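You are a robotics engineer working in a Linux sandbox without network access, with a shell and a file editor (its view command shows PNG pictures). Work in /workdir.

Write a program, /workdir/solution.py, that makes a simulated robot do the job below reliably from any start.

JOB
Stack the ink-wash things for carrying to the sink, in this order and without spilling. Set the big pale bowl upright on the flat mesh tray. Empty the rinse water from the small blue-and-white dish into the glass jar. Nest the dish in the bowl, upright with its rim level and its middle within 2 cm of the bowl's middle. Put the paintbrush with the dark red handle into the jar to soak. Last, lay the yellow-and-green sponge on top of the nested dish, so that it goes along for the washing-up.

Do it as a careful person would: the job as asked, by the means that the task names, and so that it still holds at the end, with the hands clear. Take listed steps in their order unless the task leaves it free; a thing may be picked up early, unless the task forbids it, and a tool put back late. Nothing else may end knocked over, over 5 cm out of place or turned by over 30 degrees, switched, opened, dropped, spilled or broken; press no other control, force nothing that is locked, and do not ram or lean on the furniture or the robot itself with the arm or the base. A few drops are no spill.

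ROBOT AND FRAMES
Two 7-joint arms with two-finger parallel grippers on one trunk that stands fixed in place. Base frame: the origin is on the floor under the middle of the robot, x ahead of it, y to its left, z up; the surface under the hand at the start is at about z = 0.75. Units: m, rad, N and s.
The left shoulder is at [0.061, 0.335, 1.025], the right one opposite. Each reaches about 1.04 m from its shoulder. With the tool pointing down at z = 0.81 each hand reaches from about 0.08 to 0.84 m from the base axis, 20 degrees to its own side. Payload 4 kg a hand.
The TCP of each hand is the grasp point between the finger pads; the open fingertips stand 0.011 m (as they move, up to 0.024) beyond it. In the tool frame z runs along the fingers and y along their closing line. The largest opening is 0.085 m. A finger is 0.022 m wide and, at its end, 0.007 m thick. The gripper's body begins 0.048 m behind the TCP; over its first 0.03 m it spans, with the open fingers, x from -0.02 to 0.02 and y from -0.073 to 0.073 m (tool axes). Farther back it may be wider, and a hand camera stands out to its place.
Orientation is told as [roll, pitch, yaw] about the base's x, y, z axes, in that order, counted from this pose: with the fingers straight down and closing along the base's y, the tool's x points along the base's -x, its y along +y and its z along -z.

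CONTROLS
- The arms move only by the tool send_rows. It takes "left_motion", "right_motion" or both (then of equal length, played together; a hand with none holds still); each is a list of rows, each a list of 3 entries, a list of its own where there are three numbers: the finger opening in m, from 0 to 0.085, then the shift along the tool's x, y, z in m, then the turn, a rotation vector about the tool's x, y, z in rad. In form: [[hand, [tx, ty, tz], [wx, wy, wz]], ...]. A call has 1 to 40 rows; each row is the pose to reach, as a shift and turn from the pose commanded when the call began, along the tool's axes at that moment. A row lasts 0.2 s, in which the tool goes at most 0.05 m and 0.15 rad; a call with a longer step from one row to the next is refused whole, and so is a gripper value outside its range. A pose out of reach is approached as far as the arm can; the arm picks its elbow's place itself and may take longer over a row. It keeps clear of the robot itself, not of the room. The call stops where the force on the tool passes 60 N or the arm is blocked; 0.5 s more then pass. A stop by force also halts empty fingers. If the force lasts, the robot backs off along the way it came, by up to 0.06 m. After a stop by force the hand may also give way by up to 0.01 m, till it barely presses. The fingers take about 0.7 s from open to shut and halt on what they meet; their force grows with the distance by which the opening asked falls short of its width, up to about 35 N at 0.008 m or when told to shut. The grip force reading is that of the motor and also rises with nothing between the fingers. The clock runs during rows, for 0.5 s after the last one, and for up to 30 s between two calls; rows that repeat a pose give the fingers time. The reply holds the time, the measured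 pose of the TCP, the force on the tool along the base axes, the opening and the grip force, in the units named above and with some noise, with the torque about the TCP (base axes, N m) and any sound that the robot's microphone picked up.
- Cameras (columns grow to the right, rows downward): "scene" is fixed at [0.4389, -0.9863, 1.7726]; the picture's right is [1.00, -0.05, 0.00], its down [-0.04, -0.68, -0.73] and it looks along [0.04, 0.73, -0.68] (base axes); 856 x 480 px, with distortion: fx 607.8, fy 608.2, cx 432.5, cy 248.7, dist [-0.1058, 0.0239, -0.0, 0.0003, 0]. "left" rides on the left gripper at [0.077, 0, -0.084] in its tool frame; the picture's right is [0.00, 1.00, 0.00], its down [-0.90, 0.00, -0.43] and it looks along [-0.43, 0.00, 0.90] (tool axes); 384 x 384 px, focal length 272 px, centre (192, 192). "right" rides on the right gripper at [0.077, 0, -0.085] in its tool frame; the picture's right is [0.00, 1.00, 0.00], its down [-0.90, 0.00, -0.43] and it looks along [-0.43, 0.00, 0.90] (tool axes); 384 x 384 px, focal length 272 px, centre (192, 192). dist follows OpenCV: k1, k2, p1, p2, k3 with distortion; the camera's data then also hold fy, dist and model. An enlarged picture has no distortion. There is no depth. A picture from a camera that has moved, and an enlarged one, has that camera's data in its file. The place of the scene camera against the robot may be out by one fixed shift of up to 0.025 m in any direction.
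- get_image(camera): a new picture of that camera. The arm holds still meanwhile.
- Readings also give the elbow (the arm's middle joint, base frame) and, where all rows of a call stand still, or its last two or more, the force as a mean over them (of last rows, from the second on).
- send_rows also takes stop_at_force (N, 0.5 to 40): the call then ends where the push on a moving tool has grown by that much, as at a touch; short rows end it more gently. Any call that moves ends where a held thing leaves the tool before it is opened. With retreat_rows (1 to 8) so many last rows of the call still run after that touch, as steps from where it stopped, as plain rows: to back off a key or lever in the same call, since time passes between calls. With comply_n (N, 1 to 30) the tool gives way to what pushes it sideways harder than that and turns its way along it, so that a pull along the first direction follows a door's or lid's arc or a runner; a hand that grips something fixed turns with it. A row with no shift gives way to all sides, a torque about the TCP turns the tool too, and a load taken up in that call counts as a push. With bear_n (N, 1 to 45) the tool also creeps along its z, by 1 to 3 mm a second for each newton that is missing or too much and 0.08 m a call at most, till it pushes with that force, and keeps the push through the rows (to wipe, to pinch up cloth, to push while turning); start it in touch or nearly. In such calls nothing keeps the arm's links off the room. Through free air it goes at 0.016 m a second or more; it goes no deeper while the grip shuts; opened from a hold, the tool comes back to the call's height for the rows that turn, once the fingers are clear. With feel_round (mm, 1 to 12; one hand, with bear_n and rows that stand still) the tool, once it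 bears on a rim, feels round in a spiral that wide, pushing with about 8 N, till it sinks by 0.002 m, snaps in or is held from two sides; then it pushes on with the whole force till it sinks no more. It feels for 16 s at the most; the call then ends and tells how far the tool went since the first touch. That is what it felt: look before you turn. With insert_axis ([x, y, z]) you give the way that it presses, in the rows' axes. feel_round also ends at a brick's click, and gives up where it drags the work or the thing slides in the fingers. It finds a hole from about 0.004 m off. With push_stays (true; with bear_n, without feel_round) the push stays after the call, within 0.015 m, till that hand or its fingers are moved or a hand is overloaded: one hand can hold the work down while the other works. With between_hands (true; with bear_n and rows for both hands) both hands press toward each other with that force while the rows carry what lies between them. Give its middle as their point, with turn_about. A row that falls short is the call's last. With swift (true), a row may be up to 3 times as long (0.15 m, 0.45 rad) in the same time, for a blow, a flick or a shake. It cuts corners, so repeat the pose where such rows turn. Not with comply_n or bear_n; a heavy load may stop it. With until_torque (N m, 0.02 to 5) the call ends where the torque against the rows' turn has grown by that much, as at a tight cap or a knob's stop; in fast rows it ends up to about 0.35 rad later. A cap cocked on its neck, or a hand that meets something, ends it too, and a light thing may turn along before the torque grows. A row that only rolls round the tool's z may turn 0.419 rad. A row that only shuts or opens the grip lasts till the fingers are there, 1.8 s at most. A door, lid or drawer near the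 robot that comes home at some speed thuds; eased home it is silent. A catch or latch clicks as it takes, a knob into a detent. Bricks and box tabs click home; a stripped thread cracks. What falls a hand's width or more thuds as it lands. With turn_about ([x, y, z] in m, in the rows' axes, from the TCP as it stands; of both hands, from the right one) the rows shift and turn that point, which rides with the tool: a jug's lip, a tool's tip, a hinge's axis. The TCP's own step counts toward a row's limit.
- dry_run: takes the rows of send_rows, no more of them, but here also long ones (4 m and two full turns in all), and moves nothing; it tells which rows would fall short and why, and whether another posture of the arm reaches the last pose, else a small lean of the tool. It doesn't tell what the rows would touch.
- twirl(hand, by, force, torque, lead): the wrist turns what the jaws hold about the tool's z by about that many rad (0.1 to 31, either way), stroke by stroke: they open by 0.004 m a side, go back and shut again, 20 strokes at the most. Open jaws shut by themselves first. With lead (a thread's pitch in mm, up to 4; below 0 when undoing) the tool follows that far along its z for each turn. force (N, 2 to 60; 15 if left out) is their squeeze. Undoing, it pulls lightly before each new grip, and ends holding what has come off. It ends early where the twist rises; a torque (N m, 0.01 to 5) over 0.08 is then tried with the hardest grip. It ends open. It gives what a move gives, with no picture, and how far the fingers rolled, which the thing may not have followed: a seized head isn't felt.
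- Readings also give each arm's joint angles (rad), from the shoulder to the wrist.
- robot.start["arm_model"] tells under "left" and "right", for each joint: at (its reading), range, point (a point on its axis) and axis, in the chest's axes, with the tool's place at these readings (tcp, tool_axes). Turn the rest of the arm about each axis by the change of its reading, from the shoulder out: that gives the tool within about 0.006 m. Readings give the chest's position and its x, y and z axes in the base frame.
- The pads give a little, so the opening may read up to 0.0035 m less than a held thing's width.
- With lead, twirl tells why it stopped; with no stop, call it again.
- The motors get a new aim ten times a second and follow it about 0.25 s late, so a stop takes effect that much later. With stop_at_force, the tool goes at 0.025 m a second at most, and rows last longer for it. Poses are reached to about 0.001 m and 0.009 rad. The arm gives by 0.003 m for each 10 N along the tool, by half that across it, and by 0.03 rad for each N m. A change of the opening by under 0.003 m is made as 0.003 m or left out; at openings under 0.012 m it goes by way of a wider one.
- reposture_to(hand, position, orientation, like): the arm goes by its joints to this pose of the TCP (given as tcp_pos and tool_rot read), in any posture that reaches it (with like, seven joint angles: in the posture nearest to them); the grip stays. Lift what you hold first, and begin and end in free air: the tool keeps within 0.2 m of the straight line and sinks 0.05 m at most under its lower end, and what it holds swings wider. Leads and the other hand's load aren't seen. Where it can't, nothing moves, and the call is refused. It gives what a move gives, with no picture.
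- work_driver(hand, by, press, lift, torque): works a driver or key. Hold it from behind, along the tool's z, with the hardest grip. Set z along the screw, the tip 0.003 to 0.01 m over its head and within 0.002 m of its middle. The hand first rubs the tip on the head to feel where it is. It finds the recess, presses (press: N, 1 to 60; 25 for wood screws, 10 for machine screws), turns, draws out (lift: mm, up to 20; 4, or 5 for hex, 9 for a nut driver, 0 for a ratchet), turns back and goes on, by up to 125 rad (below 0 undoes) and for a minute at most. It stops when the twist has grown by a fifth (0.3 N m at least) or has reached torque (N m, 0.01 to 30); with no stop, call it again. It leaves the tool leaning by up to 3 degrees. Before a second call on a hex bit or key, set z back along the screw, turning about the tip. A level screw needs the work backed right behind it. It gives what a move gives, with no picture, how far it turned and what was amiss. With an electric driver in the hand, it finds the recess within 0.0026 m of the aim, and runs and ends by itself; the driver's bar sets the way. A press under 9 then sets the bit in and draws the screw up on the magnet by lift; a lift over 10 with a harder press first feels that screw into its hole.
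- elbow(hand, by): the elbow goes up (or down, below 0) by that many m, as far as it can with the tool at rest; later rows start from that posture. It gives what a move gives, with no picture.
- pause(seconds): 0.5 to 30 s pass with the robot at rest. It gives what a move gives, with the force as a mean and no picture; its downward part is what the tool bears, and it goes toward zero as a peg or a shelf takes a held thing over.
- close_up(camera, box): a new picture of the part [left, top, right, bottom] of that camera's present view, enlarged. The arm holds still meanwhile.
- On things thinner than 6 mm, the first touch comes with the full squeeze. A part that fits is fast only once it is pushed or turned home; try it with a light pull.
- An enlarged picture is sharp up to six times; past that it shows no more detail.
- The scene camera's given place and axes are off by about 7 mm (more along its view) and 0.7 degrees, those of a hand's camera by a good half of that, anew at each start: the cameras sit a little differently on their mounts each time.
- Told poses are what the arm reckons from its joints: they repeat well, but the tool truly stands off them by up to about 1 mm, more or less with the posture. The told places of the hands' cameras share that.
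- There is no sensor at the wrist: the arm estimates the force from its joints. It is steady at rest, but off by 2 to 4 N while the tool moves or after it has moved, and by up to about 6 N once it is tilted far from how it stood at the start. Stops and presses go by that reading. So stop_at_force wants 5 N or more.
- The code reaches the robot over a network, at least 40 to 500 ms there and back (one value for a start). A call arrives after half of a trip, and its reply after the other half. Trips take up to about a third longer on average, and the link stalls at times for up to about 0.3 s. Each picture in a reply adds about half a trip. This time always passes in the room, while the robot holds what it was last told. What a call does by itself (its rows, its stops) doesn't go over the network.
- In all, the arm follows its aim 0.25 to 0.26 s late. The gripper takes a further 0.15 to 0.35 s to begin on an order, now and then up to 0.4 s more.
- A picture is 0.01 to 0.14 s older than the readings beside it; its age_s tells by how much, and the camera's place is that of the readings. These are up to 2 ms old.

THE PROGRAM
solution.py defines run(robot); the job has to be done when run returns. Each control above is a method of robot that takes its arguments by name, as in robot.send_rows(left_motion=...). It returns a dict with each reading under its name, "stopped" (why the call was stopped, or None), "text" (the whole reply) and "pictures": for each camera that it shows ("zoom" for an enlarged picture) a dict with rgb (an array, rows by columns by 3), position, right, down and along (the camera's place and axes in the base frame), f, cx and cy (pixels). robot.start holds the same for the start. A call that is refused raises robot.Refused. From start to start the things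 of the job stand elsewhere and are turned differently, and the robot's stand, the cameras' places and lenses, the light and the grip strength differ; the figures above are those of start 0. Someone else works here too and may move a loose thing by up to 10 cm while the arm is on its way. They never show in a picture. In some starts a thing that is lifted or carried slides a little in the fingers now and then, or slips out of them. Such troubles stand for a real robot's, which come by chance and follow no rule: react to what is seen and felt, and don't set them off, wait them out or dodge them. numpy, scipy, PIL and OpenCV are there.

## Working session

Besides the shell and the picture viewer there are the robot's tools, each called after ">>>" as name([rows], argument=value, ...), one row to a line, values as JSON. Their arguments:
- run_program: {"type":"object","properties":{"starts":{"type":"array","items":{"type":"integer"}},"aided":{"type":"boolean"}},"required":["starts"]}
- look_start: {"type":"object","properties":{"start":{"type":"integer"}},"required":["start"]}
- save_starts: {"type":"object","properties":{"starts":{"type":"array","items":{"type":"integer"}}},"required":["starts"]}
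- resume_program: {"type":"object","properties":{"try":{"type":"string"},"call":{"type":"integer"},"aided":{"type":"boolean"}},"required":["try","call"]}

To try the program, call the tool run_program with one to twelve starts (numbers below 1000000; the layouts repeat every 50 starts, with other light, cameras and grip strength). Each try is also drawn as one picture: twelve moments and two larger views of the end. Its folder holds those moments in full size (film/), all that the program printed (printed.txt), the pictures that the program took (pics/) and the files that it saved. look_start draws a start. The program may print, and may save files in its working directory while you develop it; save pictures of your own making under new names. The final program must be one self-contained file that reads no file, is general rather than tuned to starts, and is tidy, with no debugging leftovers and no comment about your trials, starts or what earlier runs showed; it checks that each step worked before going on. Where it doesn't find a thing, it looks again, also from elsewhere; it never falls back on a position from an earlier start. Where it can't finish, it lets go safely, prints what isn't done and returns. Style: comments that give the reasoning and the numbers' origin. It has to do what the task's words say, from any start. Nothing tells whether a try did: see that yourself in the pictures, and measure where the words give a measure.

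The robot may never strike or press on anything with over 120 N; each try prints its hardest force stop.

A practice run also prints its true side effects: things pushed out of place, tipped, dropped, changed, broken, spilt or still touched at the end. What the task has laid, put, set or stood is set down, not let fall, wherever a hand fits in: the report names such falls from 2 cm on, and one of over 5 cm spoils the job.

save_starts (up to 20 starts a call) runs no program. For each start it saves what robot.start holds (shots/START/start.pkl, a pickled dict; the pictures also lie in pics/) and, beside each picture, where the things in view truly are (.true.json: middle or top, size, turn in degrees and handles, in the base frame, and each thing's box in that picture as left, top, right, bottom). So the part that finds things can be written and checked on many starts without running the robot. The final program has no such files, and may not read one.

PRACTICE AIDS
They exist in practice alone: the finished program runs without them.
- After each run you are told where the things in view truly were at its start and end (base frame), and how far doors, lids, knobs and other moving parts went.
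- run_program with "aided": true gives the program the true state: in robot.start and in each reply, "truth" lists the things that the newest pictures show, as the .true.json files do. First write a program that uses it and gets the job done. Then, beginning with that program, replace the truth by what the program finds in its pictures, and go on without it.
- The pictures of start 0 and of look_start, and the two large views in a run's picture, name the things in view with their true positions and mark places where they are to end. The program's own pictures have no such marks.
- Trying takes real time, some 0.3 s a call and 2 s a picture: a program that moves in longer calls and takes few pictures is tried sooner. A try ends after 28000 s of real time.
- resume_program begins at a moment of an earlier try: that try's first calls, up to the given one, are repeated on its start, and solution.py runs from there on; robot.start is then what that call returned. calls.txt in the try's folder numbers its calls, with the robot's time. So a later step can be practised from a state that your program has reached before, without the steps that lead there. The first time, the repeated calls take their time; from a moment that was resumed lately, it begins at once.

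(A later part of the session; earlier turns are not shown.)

```bash
cd /workdir && cat src/d_job.py; cat dev/tail.py
```

```text
# ------------------------------------------------------------------------------------------------
# Ways into the jar, in a frame at the middle of its rim
# ------------------------------------------------------------------------------------------------
def pouring_pose(tilt):
    """The pose of the dish, tipped toward +x. Water clings to its wall and drips off up to 0.02
    behind the lip, so the lip starts 0.01 past the jar's middle. It is as low as it can be with
    the dish 0.007 from the middle of the jar's rim."""
    rim = np.array([JAR_RIM * heading(a) for a in turns(72)])
    wall = np.vstack([np.linspace(a, b, 8) for a, b in itertools.pairwise(DISH_PROFILE)])
    ahead = np.interp(tilt, (0.9, 1.5), (0.01, 0))
    for height in np.arange(0.04, 0.007, -0.0005):
        dish = Pose(np.array([ahead, 0, height]), turn(tilt * Y)) @ level(-DISH_RADIUS * X)
        x, y, z = dish.inverse()(rim).T
        if np.hypot(np.hypot(x, y)[:, None] - wall[:, 0], z[:, None] - wall[:, 1]).min() < 0.007:
            break
    return dish


# The dish's wall flares, so it is past the level, and drains, well before a tilt of 1.8.
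POURING = [pouring_pose(tilt) for tilt in np.linspace(0, 1.8, 19)]


def brush_pose(tip_x, tip_z, slope):
    return Pose(np.array([tip_x, 0, tip_z]), turn(slope * Y)) @ level(-BRUSH_LENGTH / 2 * X)


# The brush waits 0.09 past the jar, where the camera has the rim in view. Its tip goes in at the
# middle and then toward the far wall, while the handle stays 0.005 off the rim. Let go there, it
# only has to lean over from 65 to 57 degrees, where the jar's width stops it.
DIPPING = [brush_pose(x, z, np.radians(65)) for x, z in
           ((0.09, 0.025), (0, 0.025), (0, -0.005), (0.02, JAR_FLOOR + 0.004 - JAR_HEIGHT))]
SOAKING = brush_pose(0.031, JAR_FLOOR + 0.002 - JAR_HEIGHT, np.radians(57))


# ------------------------------------------------------------------------------------------------
# The job
# ------------------------------------------------------------------------------------------------
# Points of the table that each hand looks at when it doesn't know where a thing is. From 0.4
# above, a picture covers at least 0.17 round each; together they cover what the arm can reach.
LOOKOUTS = {"left": ((0.40, 0.12), (0.40, 0.42), (0.42, -0.08), (0.60, 0.25), (0.45, 0.60)),
            "right": ((0.40, -0.22), (0.70, -0.22), (0.36, -0.38), (0.40, 0.02), (0.80, -0.05),
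                      (0.62, -0.38), (0.88, -0.30), (0.55, 0.20))}
HIGH, CLOSE = 0.40, 0.23      # heights of the camera for finding and for measuring
MOVED = 0.12                  # how far a thing may have been moved, with a little to spare
TRIES = 5


class Job:
    def __init__(self, robot):
        self.robot = robot
        self.left, self.right = Hand(robot, "left"), Hand(robot, "right")
        self.places = {}      # the last known poses of the things that are not in a hand
        self.former = {}      # where each thing was first picked up
        self.steps = {"set the bowl on the tray": self.set_bowl,
                      "empty the dish into the jar": self.empty_dish,
                      "nest the dish in the bowl": self.nest_dish,
                      "put the brush into the jar": self.soak_brush,
                      "lay the sponge on the dish": self.lay_sponge}
        self.done = dict.fromkeys(self.steps.values(), False)
        self.surveyed = []

    def terrain(self, without=None):
        """The things on the table, but for those at the place where the hand has its work."""
        return Terrain([pose(shape.hull) for shape, pose in self.places.items()
                        if without is None or apart(pose.p, without.p) > 0.045])

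    # Finding things

    def mask(self, view, shape):
        """Leave out the jar, whose rim is much like the dish's, and the bowl over the tray."""
        other = {DISH: JAR, TRAY: BOWL}.get(shape)
        if other in self.places:
            view.hide(self.places[other](other.hull))
        return view

    def look_down(self, hand, point):
        """Bring the camera high over a point of the table."""
        terrain = self.terrain()
        hand.travel(hand.viewpoints(at_height(point, TABLE), HIGH, terrain)[0], terrain,
                    CAREFUL if hand.grip else BRISK)

    def survey(self):
        """Get the arms into good postures, calibrate their cameras and find the things roughly."""
        for hand, shapes in ((self.left, (BOWL, TRAY)), (self.right, (JAR, DISH, BRUSH, SPONGE))):
            if hand in self.surveyed:
                continue
            hand.swing_to(hand.resting)
            pictures = [self.robot.start["pictures"][hand.side]]
            for point in LOOKOUTS[hand.side][:2]:
                self.look_down(hand, point)
                pictures.append(hand.snap())
            hand.calibrate(pictures)
            views = [hand.view(picture) for picture in pictures]
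            for shape in shapes:
                found = best_of(spot(self.mask(view, shape), shape, around(view.pose.p, 0.3))
                                for view in views[1:])
                if found.worth > 0.7:
                    self.places[shape] = found.pose
            self.surveyed.append(hand)
            hand.rest(self.terrain())
        if JAR not in self.places:       # it is the one tall thing that a hand could run into
            self.locate(self.right, JAR)

    def guesses(self, hand, shape):
        """Places at which to look for a thing closely, the likeliest first."""
        lookouts = LOOKOUTS[hand.side]
        if shape in self.places:
            lookouts = (self.places[shape].p, *lookouts)
            yield self.places[shape].p
        for point in lookouts:
            self.look_down(hand, point)
            found = spot(self.mask(hand.look(), shape), shape, around(point, 0.25))
            if found.worth > 0.45:
                yield found.pose.p

    def locate(self, hand, shape):
        """Find a thing and measure its pose from two places 0.08 apart. Gives the two views."""
        (self.right if hand is self.left else self.left).rest(self.terrain())
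        pace = BRIMFUL if hand.grip else BRISK
        for guess in self.guesses(hand, shape):
            for _ in range(3):
                terrain = self.terrain()
                first, second = hand.viewpoints(guess, CLOSE, terrain, 0.08)
                hand.travel(first, terrain, pace)
                views = [self.mask(hand.look(), shape)]
                found = spot(views[0], shape, around(guess, MOVED))
                if found.worth < 0.4:
                    break
                centred, guess = apart(found.pose.p, guess) < 0.03, found.pose.p
                if centred:
                    hand.follow([second], pace)
                    views.append(self.mask(hand.look(), shape))
                    found = fit(views, shape, found.pose, TWO_VIEWS, (0.012, 0.007, 0.004, 0.003))
                    if found.match > 0.65 and found.shown > 0.4:
                        self.places[shape] = found.pose
                        return views
                elif found.worth > 0.6:
                    self.places[shape] = found.pose
        raise Trouble(f"the {shape.name} is not to be found")

    def confirm(self, view, shape):
        """Whether a thing is still where it was; if so, its place is refined by this view."""
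        place = self.places[shape]
        found = fit([view], shape, place, IN_PLACE, (0.005, 0.003))
        there = found.match > 0.5 and found.shown > 0.1 and apart(found.pose.p, place.p) < 0.006
        if there:
            self.places[shape] = found.pose
        return there

    # Taking and putting

    def take(self, hand, grip):
        """Find a thing, grip it and lift it a little."""
        if hand.grip:
            return
        shape = grip.shape
        self.locate(hand, shape)
        place = self.places[shape]
        ways = [(cost, place @ level(ORIGIN, yaw), pose)
                for yaw in turns(grip.like_turns) for cost, pose in grip.poses]
        options = [(cost, [(frame @ pose).backed_off(0.05), frame @ pose])
                   for cost, frame, pose in ways]
        _, self.places[shape], pose = ways[hand.choose(options, self.terrain(place), grip.ready)]
        hand.asked = grip.ready
        hand.travel((self.places[shape] @ pose).backed_off(0.05), self.terrain())
        require(self.confirm(hand.look(), shape), f"the {shape.name} is no longer where it was")

        tool = self.places[shape] @ pose
        if shape is BRUSH:
            # The tips have to be right on the table. They go the last of the way nearly shut,
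            # since they reach further as they close, and then lean on it by 1 mm (3 N).
            hand.follow([tool.backed_off(0.006)], FEELING, stop_at_force=TOUCH)
            hand.set_fingers(0.014)
            hand.follow([hand.pose.shifted(-0.012 * Z)], FEELING, stop_at_force=TOUCH)
            hand.follow([hand.pose.shifted(-0.001 * Z)], FEELING)
        else:
            hand.follow([tool], FEELING, stop_at_force=TOUCH + 3)
        require(hand.pose.gap_to(tool)[0] < 0.008, f"something is in the way of the {shape.name}")
        hand.set_fingers(grip.shut)
        require(hand.opening > grip.least, f"the fingers missed the {shape.name}")
        place = self.places.pop(shape)
        self.former.setdefault(shape, place)
        hand.grip, hand.in_hand = grip, hand.pose.inverse() @ place
        hand.follow([hand.pose.shifted(0.03 * Z)], BRIMFUL)
        hand.look()

    def bring(self, hand, target, poses, pace=CAREFUL):
        """Carry the held thing to a target, and check there that the target hasn't been moved.
        `poses` are those that the thing is to take, from the one in which it waits on, in a frame
        on the table under the target. That frame may be turned at will. Gives the poses in the
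        base frame."""
        outline = np.vstack([stretch.points for stretch in target.outline])
        for _ in range(3):
            place = self.places[target]
            options = []
            for yaw in turns(24):
                frame = level(at_height(place.p, TABLE), yaw)
                tools = hand.holding_at([frame @ pose for pose in poses[::len(poses) // 6 + 1]])
                unseen = max(0.3 - hand.would_see(tools[0], place(outline)), 0)
                options.append((10 * unseen, tools))
            index = hand.choose(options, self.terrain(place), hand.opening)
            hand.travel(options[index][1][0], self.terrain(), pace)
            if self.confirm(hand.look(), target):
                frame = level(at_height(self.places[target].p, TABLE), turns(24)[index])
                return [frame @ pose for pose in poses]
            self.locate(hand, target)
        raise Trouble(f"the {target.name} is not where it was seen")

    def set_down(self, hand, place):
        """Lower the held thing till it stands at `place`, and let it go. The touch has to come at
        the right height, or it is on the wrong thing. A touch that comes early may be the force
        reading's noise, so it has to come twice."""
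        shape = hand.grip.shape
        over = Pose(at_height(place.p, max(hand.load.p[2], place.p[2] + 0.01)), place.R)
        hand.follow(hand.holding_at([over]), BRIMFUL)
        for _ in range(2):
            goal = hand.holding_at([place.shifted(-0.008 * Z)])
            require(hand.follow(goal, FEELING, stop_at_force=TOUCH),
                    f"there is nothing under the {shape.name}")
            if hand.load.p[2] - place.p[2] < 0.006:
                self.places[shape] = place
                hand.let_go()
                return
        raise Trouble(f"something is in the way of the {shape.name}")

    def set_on(self, hand, support, floor, wait):
        """Set the held thing on the middle of another. `floor` is how high above the table it
        will stand, and `wait` how much higher it is held for the last look."""
        pose = level((floor + hand.grip.shape.height) * Z)
        self.set_down(hand, self.bring(hand, support, [pose.shifted(wait * Z), pose])[1])

    def set_aside(self, hand, middle):
        """Set the held thing on the table near `middle`, where a thing stood before; so there is
        room for it, unless another has been moved there."""
        z = TABLE + hand.grip.shape.height
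        places = [(20 * shift, level(at_height(middle + shift * heading(way), z), yaw))
                  for shift, count in ((0, 1), (0.03, 6), (0.09, 6)) for way in turns(count)
                  for yaw in turns(24)]
        options = [(cost, hand.holding_at([place.shifted(0.03 * Z), place]))
                   for cost, place in places]
        index = hand.choose(options, self.terrain(), hand.grip.ready)
        hand.travel(options[index][1][0], self.terrain(), CAREFUL)
        hand.look()
        self.set_down(hand, places[index][1])

    def take_with_left(self, grip):
        """Get a thing into the left hand, with the right hand's help if it lies too far off."""
        place = self.places.get(grip.shape)
        near = place and place.p[1] > -0.15 and apart(place.p, SHOULDER["left"]) < 0.7
        if not self.left.grip and (self.right.grip or not near):
            self.take(self.right, grip)
            self.set_aside(self.right, self.former[BOWL].p if BOWL in self.former else place.p)
        self.take(self.left, grip)

    # Checking

    def inspect_stack(self):
        """Look at the bowl and at what lies in it, and note which steps that shows to be done.
        The pictures give heights to about 2 mm and tilts to about a degree."""
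        views = self.locate(self.left, BOWL)
        bowl = self.places[BOWL]
        on_tray = TABLE + TRAY_HEIGHT + BOWL_HEIGHT
        self.done[self.set_bowl] = bowl.tilt < 0.06 and abs(bowl.p[2] - on_tray) < 0.005

        def lies_on(shape, floor, off_middle, tilt):
            z = bowl.p[2] - BOWL_HEIGHT + floor + shape.height
            found = best_of(fit(views, shape, pose, TWO_VIEWS, (0.012, 0.007, 0.004, 0.003))
                            for pose in search(views[0], shape, around(bowl.p, 0.05), z))
            if found.worth < 0.55:
                return False
            self.places[shape] = found.pose
            return (apart(found.pose.p, bowl.p) < off_middle and found.pose.tilt < tilt
                    and abs(found.pose.p[2] - z) < 0.007)

        # The sponge hides the dish, but it only lies at that height if the dish is under it.
        covered = lies_on(SPONGE, BOWL_FLOOR + DISH_HEIGHT, 0.02, 0.15)
        self.done[self.lay_sponge] = covered
        if not covered and not (SPONGE in self.places and apart(self.places[SPONGE].p, bowl.p) < 0.06):
            self.done[self.nest_dish] = lies_on(DISH, BOWL_FLOOR, 0.015, 0.08)

    def inspect_jar(self):
        """Look at the jar, and note whether the brush leans in it, toward whichever side."""
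        views = self.locate(self.right, JAR)
        rim = at_height(self.places[JAR].p, TABLE + JAR_HEIGHT)
        found = best_of(fit(views, BRUSH, level(rim, yaw) @ SOAKING,
                            np.array([0.005, 0.005, 0.005, 0, 0.1, 0.1]), (0.012, 0.007, 0.004))
                        for yaw in turns(18))
        self.done[self.soak_brush] = found.worth > 0.45 and apart(found.pose.p, rim) < JAR_RIM
        if self.done[self.soak_brush]:
            self.places[BRUSH] = found.pose

    # The steps

    def set_bowl(self):
        self.survey()
        if BOWL not in self.former or TRAY not in self.places:
            self.locate(self.left, TRAY)
        self.take(self.left, BOWL_GRIP)
        self.set_on(self.left, TRAY, TRAY_HEIGHT, 0.02)
        self.inspect_stack()

    def empty_dish(self):
        hand = self.right
        if not hand.grip:
            self.locate(hand, JAR)
        self.take(hand, POURING_GRIP)
        poses = self.bring(hand, JAR, [pose.shifted(JAR_HEIGHT * Z) for pose in POURING], BRIMFUL)
        hand.check_reach(hand.holding_at(poses))
        reached = 0
        try:
            # The dish is measured after each third of the tilt, in case it slides in the fingers.
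            for end in (6, 12, 18):
                hand.follow(hand.holding_at(poses[reached:end + 1]), BRIMFUL)
                reached = end
                hand.look()
            hand.read(self.robot.pause(seconds=2))      # for the last drops
            self.done[self.empty_dish] = hand.load.tilt > 1.6
        finally:
            if hand.opening > POURING_GRIP.least:
                hand.follow(hand.holding_at(poses[reached::-1]), CAREFUL)
        hand.look()

    def nest_dish(self):
        self.take_with_left(DISH_GRIP)
        # It waits with its foot 0.015 above the bowl's rim.
        self.set_on(self.left, BOWL, BOWL_INSIDE - TABLE, BOWL_HEIGHT - BOWL_FLOOR + 0.015)
        self.inspect_stack()

    def soak_brush(self):
        hand = self.right
        if not hand.grip:
            self.inspect_jar()       # a brush that slipped from the fingers may have fallen in
            if self.done[self.soak_brush]:
                return
        self.take(hand, BRUSH_GRIP)
        poses = self.bring(hand, JAR, [pose.shifted(JAR_HEIGHT * Z) for pose in DIPPING])
        hand.check_reach(hand.holding_at(poses))
        hand.follow(hand.holding_at(poses[1:2]), CAREFUL)
        hand.look()
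        hand.follow(hand.holding_at(poses[1:]), FEELING, stop_at_force=TOUCH)
        there = self.confirm(hand.look(), JAR)
        require(there and hand.load.gap_to(poses[-1])[0] < 0.015, "the brush is not in the jar")
        self.places[BRUSH] = hand.load
        hand.let_go()
        self.inspect_jar()

    def lay_sponge(self):
        self.take_with_left(SPONGE_GRIP)
        self.set_on(self.left, BOWL, BOWL_INSIDE + DISH_HEIGHT - TABLE,
                    BOWL_HEIGHT - BOWL_FLOOR - DISH_HEIGHT + 0.015)
        self.inspect_stack()

    # Trouble

    def recover(self, trouble):
        """Note where a lost thing has probably landed, and get the hands clear."""
        if isinstance(trouble, Slipped):
            hand, shape = trouble.hand, trouble.hand.grip.shape
            self.places[shape] = level(at_height(hand.load.p, TABLE + shape.height))
            hand.grip = None
        for hand in (self.left, self.right):
            if hand.grip:
                rise = max(TABLE + JAR_HEIGHT + 0.015 - hand.load(hand.grip.shape.hull)[:, 2].min(), 0)
                hand.follow([hand.pose.shifted(rise * Z)], BRIMFUL)
                hand.look()
            elif hand.pose.p[2] < 0.95:
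                hand.set_fingers(max(hand.asked, 0.03))
                hand.follow([hand.pose.backed_off(0.05)], CAREFUL)
                hand.asked = OPEN

    def attempt(self, action):
        """Do something; after trouble, get clear so that it can be tried again."""
        trouble = None
        for _ in range(3):
            try:
                self.recover(trouble) if trouble else action()
                return
            except (Trouble, self.robot.Refused) as error:
                print(f"Trouble: {error}")
                trouble = error

    def put_back(self, hand):
        if hand.grip:
            self.set_aside(hand, self.former[hand.grip.shape].p)
        hand.rest(self.terrain())

    def run(self):
        """Do the first step that isn't done, till all are done or one has failed too often."""
        tries = dict.fromkeys(self.done, 0)
        while step := next((step for step in self.done if not self.done[step]), None):
            tries[step] += 1
            if tries[step] > TRIES:
                break
            self.attempt(step)
        for hand in (self.left, self.right) * 2:
            self.attempt(lambda: self.put_back(hand))
        undone = [name for name, step in self.steps.items() if not self.done[step]]
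        print("Not done: " + "; ".join(undone) if undone else "All done.")


def run(robot):
    Job(robot).run()


# ======================= development logging (not part of the final program) =======================
import pickle as _pk, time as _time, traceback as _tb, builtins as _bi
_LOG=[]; _TRUTH={}; _F=open('dev.txt','w'); _ST={'t':0,'depth':0,'calls':0}
_NM={'bowl':'water bowl','tray':'mesh tray','dish':'ink dish','jar':'water jar','brush':'wash brush','sponge':'sponge'}
np.set_printoptions(precision=3,suppress=True,linewidth=200)
def _p(*a):
    _bi.print(f"[{_ST['t']:6.1f} c{_ST['calls']:3d}]"+' '*_ST['depth'],*a,file=_F,flush=True)
def print(*a):
    _p('PRINT',*a); _bi.print(f"{_ST['t']:.0f}s",*a)
class _Proxy:
    def __init__(s,r):
        s._r=r; s.start=r.start; s.Refused=r.Refused; s._upd(r.start); s.last=r.start
        for c in('left','right'): _LOG.append(dict(tag='start',cam=c,pic=r.start['pictures'][c],truth=dict(_TRUTH),fits=[]))
    def _upd(s,rep):
        for t in rep.get('truth') or []:
            if 'centre' in t and t['name'] in _NM.values():
                o=_TRUTH.get(t['name'])
                t=dict(t,at=len(_LOG)); _TRUTH[t['name']]=t
    def __getattr__(s,name):
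        def call(**kw):
            _ST['calls']+=1
            try: rep=getattr(s._r,name)(**kw)
            except s._r.Refused as e:
                _p('REFUSED',name,str(e)[:300]); raise
            if 't' in rep: _ST['t']=rep['t']
            if name=='get_image':
                s._upd(rep); _LOG.append(dict(tag=f"{len(_LOG)} t{_ST['t']:.0f}",cam=kw['camera'],pic=rep['pictures'][kw['camera']],truth=dict(_TRUTH),fits=[]))
            elif name=='dry_run': _p('dry',rep['text'][:200])
            else:
                h=kw.get('hand') or ('left' if 'left_motion' in kw else 'right')
                extra=[l[:230] for l in rep['text'].split('\n') if not l.startswith(('left_','right_','chest','t:','left joints','right joints'))]
                _p(name,h,len(kw.get(h+'_motion',[])),np.array(rep[h+'_tcp_pos']),'J',np.round(rep[h+'_joint angles'],2),'op',rep[h+'_opening'],'F',rep[h+'_wrist_force'],*extra)
            return rep
        return call
def _err(shape,pose):
    t=_TRUTH.get(_NM.get(shape.name))
    if not t or pose is None: return ''
    half={'bowl':0.0255,'dish':0.0135,'jar':0.0465,'tray':0.0075,'sponge':0.014,'brush':0}[shape.name]
    return f"err {np.round(1000*(pose(-half*Z)-t['centre']),1)} true tilt {t.get('tilt')}"+('' if t['at']>=len(_LOG)-2 else ' (stale)')
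def _wrap(cls,name,after=None,show=True):
    f=getattr(cls,name)
    def g(self,*a,**k):
        if show: _p('>',name,*[getattr(x,'side',None) or getattr(x,'name',None) or getattr(getattr(x,'shape',None),'name','') for x in a])
        _ST['depth']+=show
        try: r=f(self,*a,**k)
        finally: _ST['depth']-=show
        if after: after(self,r,*a)
        return r
    setattr(cls,name,g)
_fit=fit
def fit(views,shape,guess,freedom,*a):
    r=_fit(views,shape,guess,freedom,*a); r.shape=shape; r.views=views
    if freedom is IN_PLACE or (freedom is TWO_VIEWS and r.worth>0.3) or shape is PADS: _note('confirm' if freedom is IN_PLACE else 'fit',r)
    return r
def _note(what,r):
    if r.pose is None: _p(what,'nothing'); return
    _p(f"#{len(_LOG)-1}",what,r.shape.name,f"m{r.match:.2f} s{r.shown:.2f}",r.pose.p,f"tilt {np.degrees(r.pose.tilt):.1f}",_err(r.shape,r.pose))
    for v in r.views:
        if hasattr(v,'idx'):
            _LOG[v.idx]['fits'].append((what,r.shape.name,r.match,r.pose.p,r.pose.R)); _LOG[v.idx]['free']=np.packbits(v.free)
_best=best_of
def best_of(s):
    s=list(s); r=_best(s)
    if not getattr(r,'noted',0): _note('best',r); r.noted=1
    return r
def _view(self,v,picture):
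    for i,e in enumerate(_LOG):
        if e['pic'] is picture: v.idx=i; e['view']=(v.pose.p,v.pose.R,self.table_colour); e['opening']=self.opening; e['tool']=(self.pose.p,self.pose.R); e['free']=np.packbits(v.free)
_wrap(Hand,'view',_view,False)
def _chosen(self,i,options,terrain,opening):
    c,P=options[i]; _p('chose',i,'of',len(options),f"cost {c:.2f} strain",np.array([strain(self.side,p) for p in P]),'crowd',[float(terrain.crowding(p(self.points(opening)))) for p in P],'J',np.round(arm_posture(self.side,P[-1]),2))
_wrap(Hand,'choose',_chosen,False)
for _n in 'survey locate take bring set_down set_aside inspect_stack inspect_jar set_bowl empty_dish nest_dish soak_brush lay_sponge recover'.split(): _wrap(Job,_n)
_run=run
def run(robot):
    t0=_time.process_time()
    try: _run(_Proxy(robot))
    except Exception:
        _p(_tb.format_exc()); raise
    finally:
        _p('cpu',_time.process_time()-t0); _pk.dump(_LOG,open('log.pkl','wb'))
```

>>> run_program(starts=[19,0], aided=true)

```text
start 19: the program ran to its end; ended at 378 s after 193 calls; force stops 0; side effects: none; picture: runs/006_start19/film.png
truly, at the start (base frame, m): water bowl middle [0.439, 0.227, 0.775], turned 106.0 degrees; mesh tray middle [0.394, 0.457, 0.758], turned 169.0 degrees; ink dish middle [0.368, 0.0, 0.763], turned 140.0 degrees; water jar middle [0.366, -0.176, 0.797], turned 160.0 degrees; water bowl top [0.439, 0.227, 0.754], turned 106.0 degrees; wash brush middle [0.456, -0.213, 0.754], turned 80.0 degrees; sponge middle [0.849, -0.269, 0.766]
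truly, at the end (base frame, m): water bowl middle [0.393, 0.457, 0.792], turned 172.0 degrees; mesh tray middle [0.394, 0.457, 0.758], turned 169.0 degrees; ink dish middle [0.391, 0.461, 0.784], turned -159.0 degrees; water jar middle [0.366, -0.176, 0.797], turned 160.0 degrees; water bowl top [0.393, 0.457, 0.771], turned 172.0 degrees; wash brush middle [0.456, -0.213, 0.754], turned 80.0 degrees; sponge middle [0.849, -0.269, 0.766]; rubber stamp middle [0.74, -0.51, 0.839], turned -84.0 degrees; flower page middle [0.682, 0.373, 0.764], turned to -0.0 degrees (shut 0.0, open 184.0); sketchbook middle [0.676, 0.372, 0.761], turned -124.0 degrees; sketchbook cover middle [0.68, 0.369, 0.751], turned to -0.0 degrees (shut 0.0, open 90.0); pink ink brush pen middle [0.754, 0.353, 0.769], turned 24.0 degrees; ink pad middle [0.764, -0.65, 0.807], turned -90.0 degrees; case of medium leads middle [0.713, 0.671, 0.753], turned -54.0 degrees; eraser middle [0.62, 0.765, 0.756], turned -18.0 degrees
truly, parts that move: flower page turns from 0 (shut) to 184 (open) degrees: -0 at the start, -0 to -0 on the way, -0 at the end; sketchbook cover turns from 0 (shut) to 90 (open) degrees: -0 at the start, -0 to -0 on the way, -0 at the end; fern page turns from 0 (shut) to 184 (open) degrees: -0 at the start, -0 to -0 on the way, -0 at the end
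275s Trouble: something is in the way of the brush
299s Trouble: something is in the way of the brush
322s Trouble: something is in the way of the brush
346s Trouble: something is in the way of the brush
370s Trouble: something is in the way of the brush
378s Not done: put the brush into the jar; lay the sponge on the dish

start 0: the program ran to its end; ended at 412 s after 197 calls; force stops 0; side effects: sponge is still touched; picture: runs/006_start0/film.png
truly, at the start (base frame, m): water bowl middle [0.405, 0.157, 0.775], turned -136.0 degrees; mesh tray middle [0.432, 0.429, 0.758], turned -35.0 degrees; ink dish middle [0.424, -0.107, 0.763], turned 48.0 degrees; water jar middle [0.462, -0.244, 0.797], turned 64.0 degrees; water bowl top [0.405, 0.157, 0.754], turned -136.0 degrees; wash brush middle [0.558, -0.168, 0.754], turned -83.0 degrees; sponge middle [0.75, -0.266, 0.766]; list card middle [0.655, 0.035, 0.751], turned -95.0 degrees
truly, at the end (base frame, m): water bowl middle [0.443, 0.408, 0.792], turned -73.0 degrees; mesh tray middle [0.434, 0.428, 0.758], turned -32.0 degrees; ink dish middle [0.442, 0.408, 0.784], turned 124.0 degrees; water jar middle [0.462, -0.244, 0.797], turned 64.0 degrees; wash brush middle [0.473, -0.227, 0.836], turned -120.0 degrees; sponge middle [0.442, 0.408, 0.878]; sketchbook middle [0.726, 0.322, 0.761], turned -124.0 degrees; flower page middle [0.732, 0.323, 0.764], turned to -0.0 degrees (shut 0.0, open 184.0); sketchbook cover middle [0.73, 0.319, 0.751], turned to -0.0 degrees (shut 0.0, open 90.0); rubber stamp middle [0.79, -0.56, 0.839], turned -84.0 degrees; pink ink brush pen middle [0.804, 0.303, 0.769], turned 24.0 degrees; eraser middle [0.67, 0.715, 0.756], turned -18.0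 degrees; case of medium leads middle [0.762, 0.621, 0.753], turned -54.0 degrees; pen cap middle [0.828, 0.238, 0.757], turned 24.0 degrees; pen cap middle [0.865, 0.376, 0.755], turned -171.0 degrees
truly, parts that move: flower page turns from 0 (shut) to 184 (open) degrees: -0 at the start, -0 to -0 on the way, -0 at the end; sketchbook cover turns from 0 (shut) to 90 (open) degrees: -0 at the start, -0 to -0 on the way, -0 at the end
184s Trouble: the dish is no longer where it was
323s Trouble: there is nothing under the sponge
375s Trouble: there is nothing under the sponge
386s Trouble: there is nothing under the sponge
396s Trouble: there is nothing under the sponge
406s Trouble: there is nothing under the sponge
409s Trouble: the left hand cannot get there
410s Trouble: the left hand cannot get there
412s Not done: lay the sponge on the dish
```

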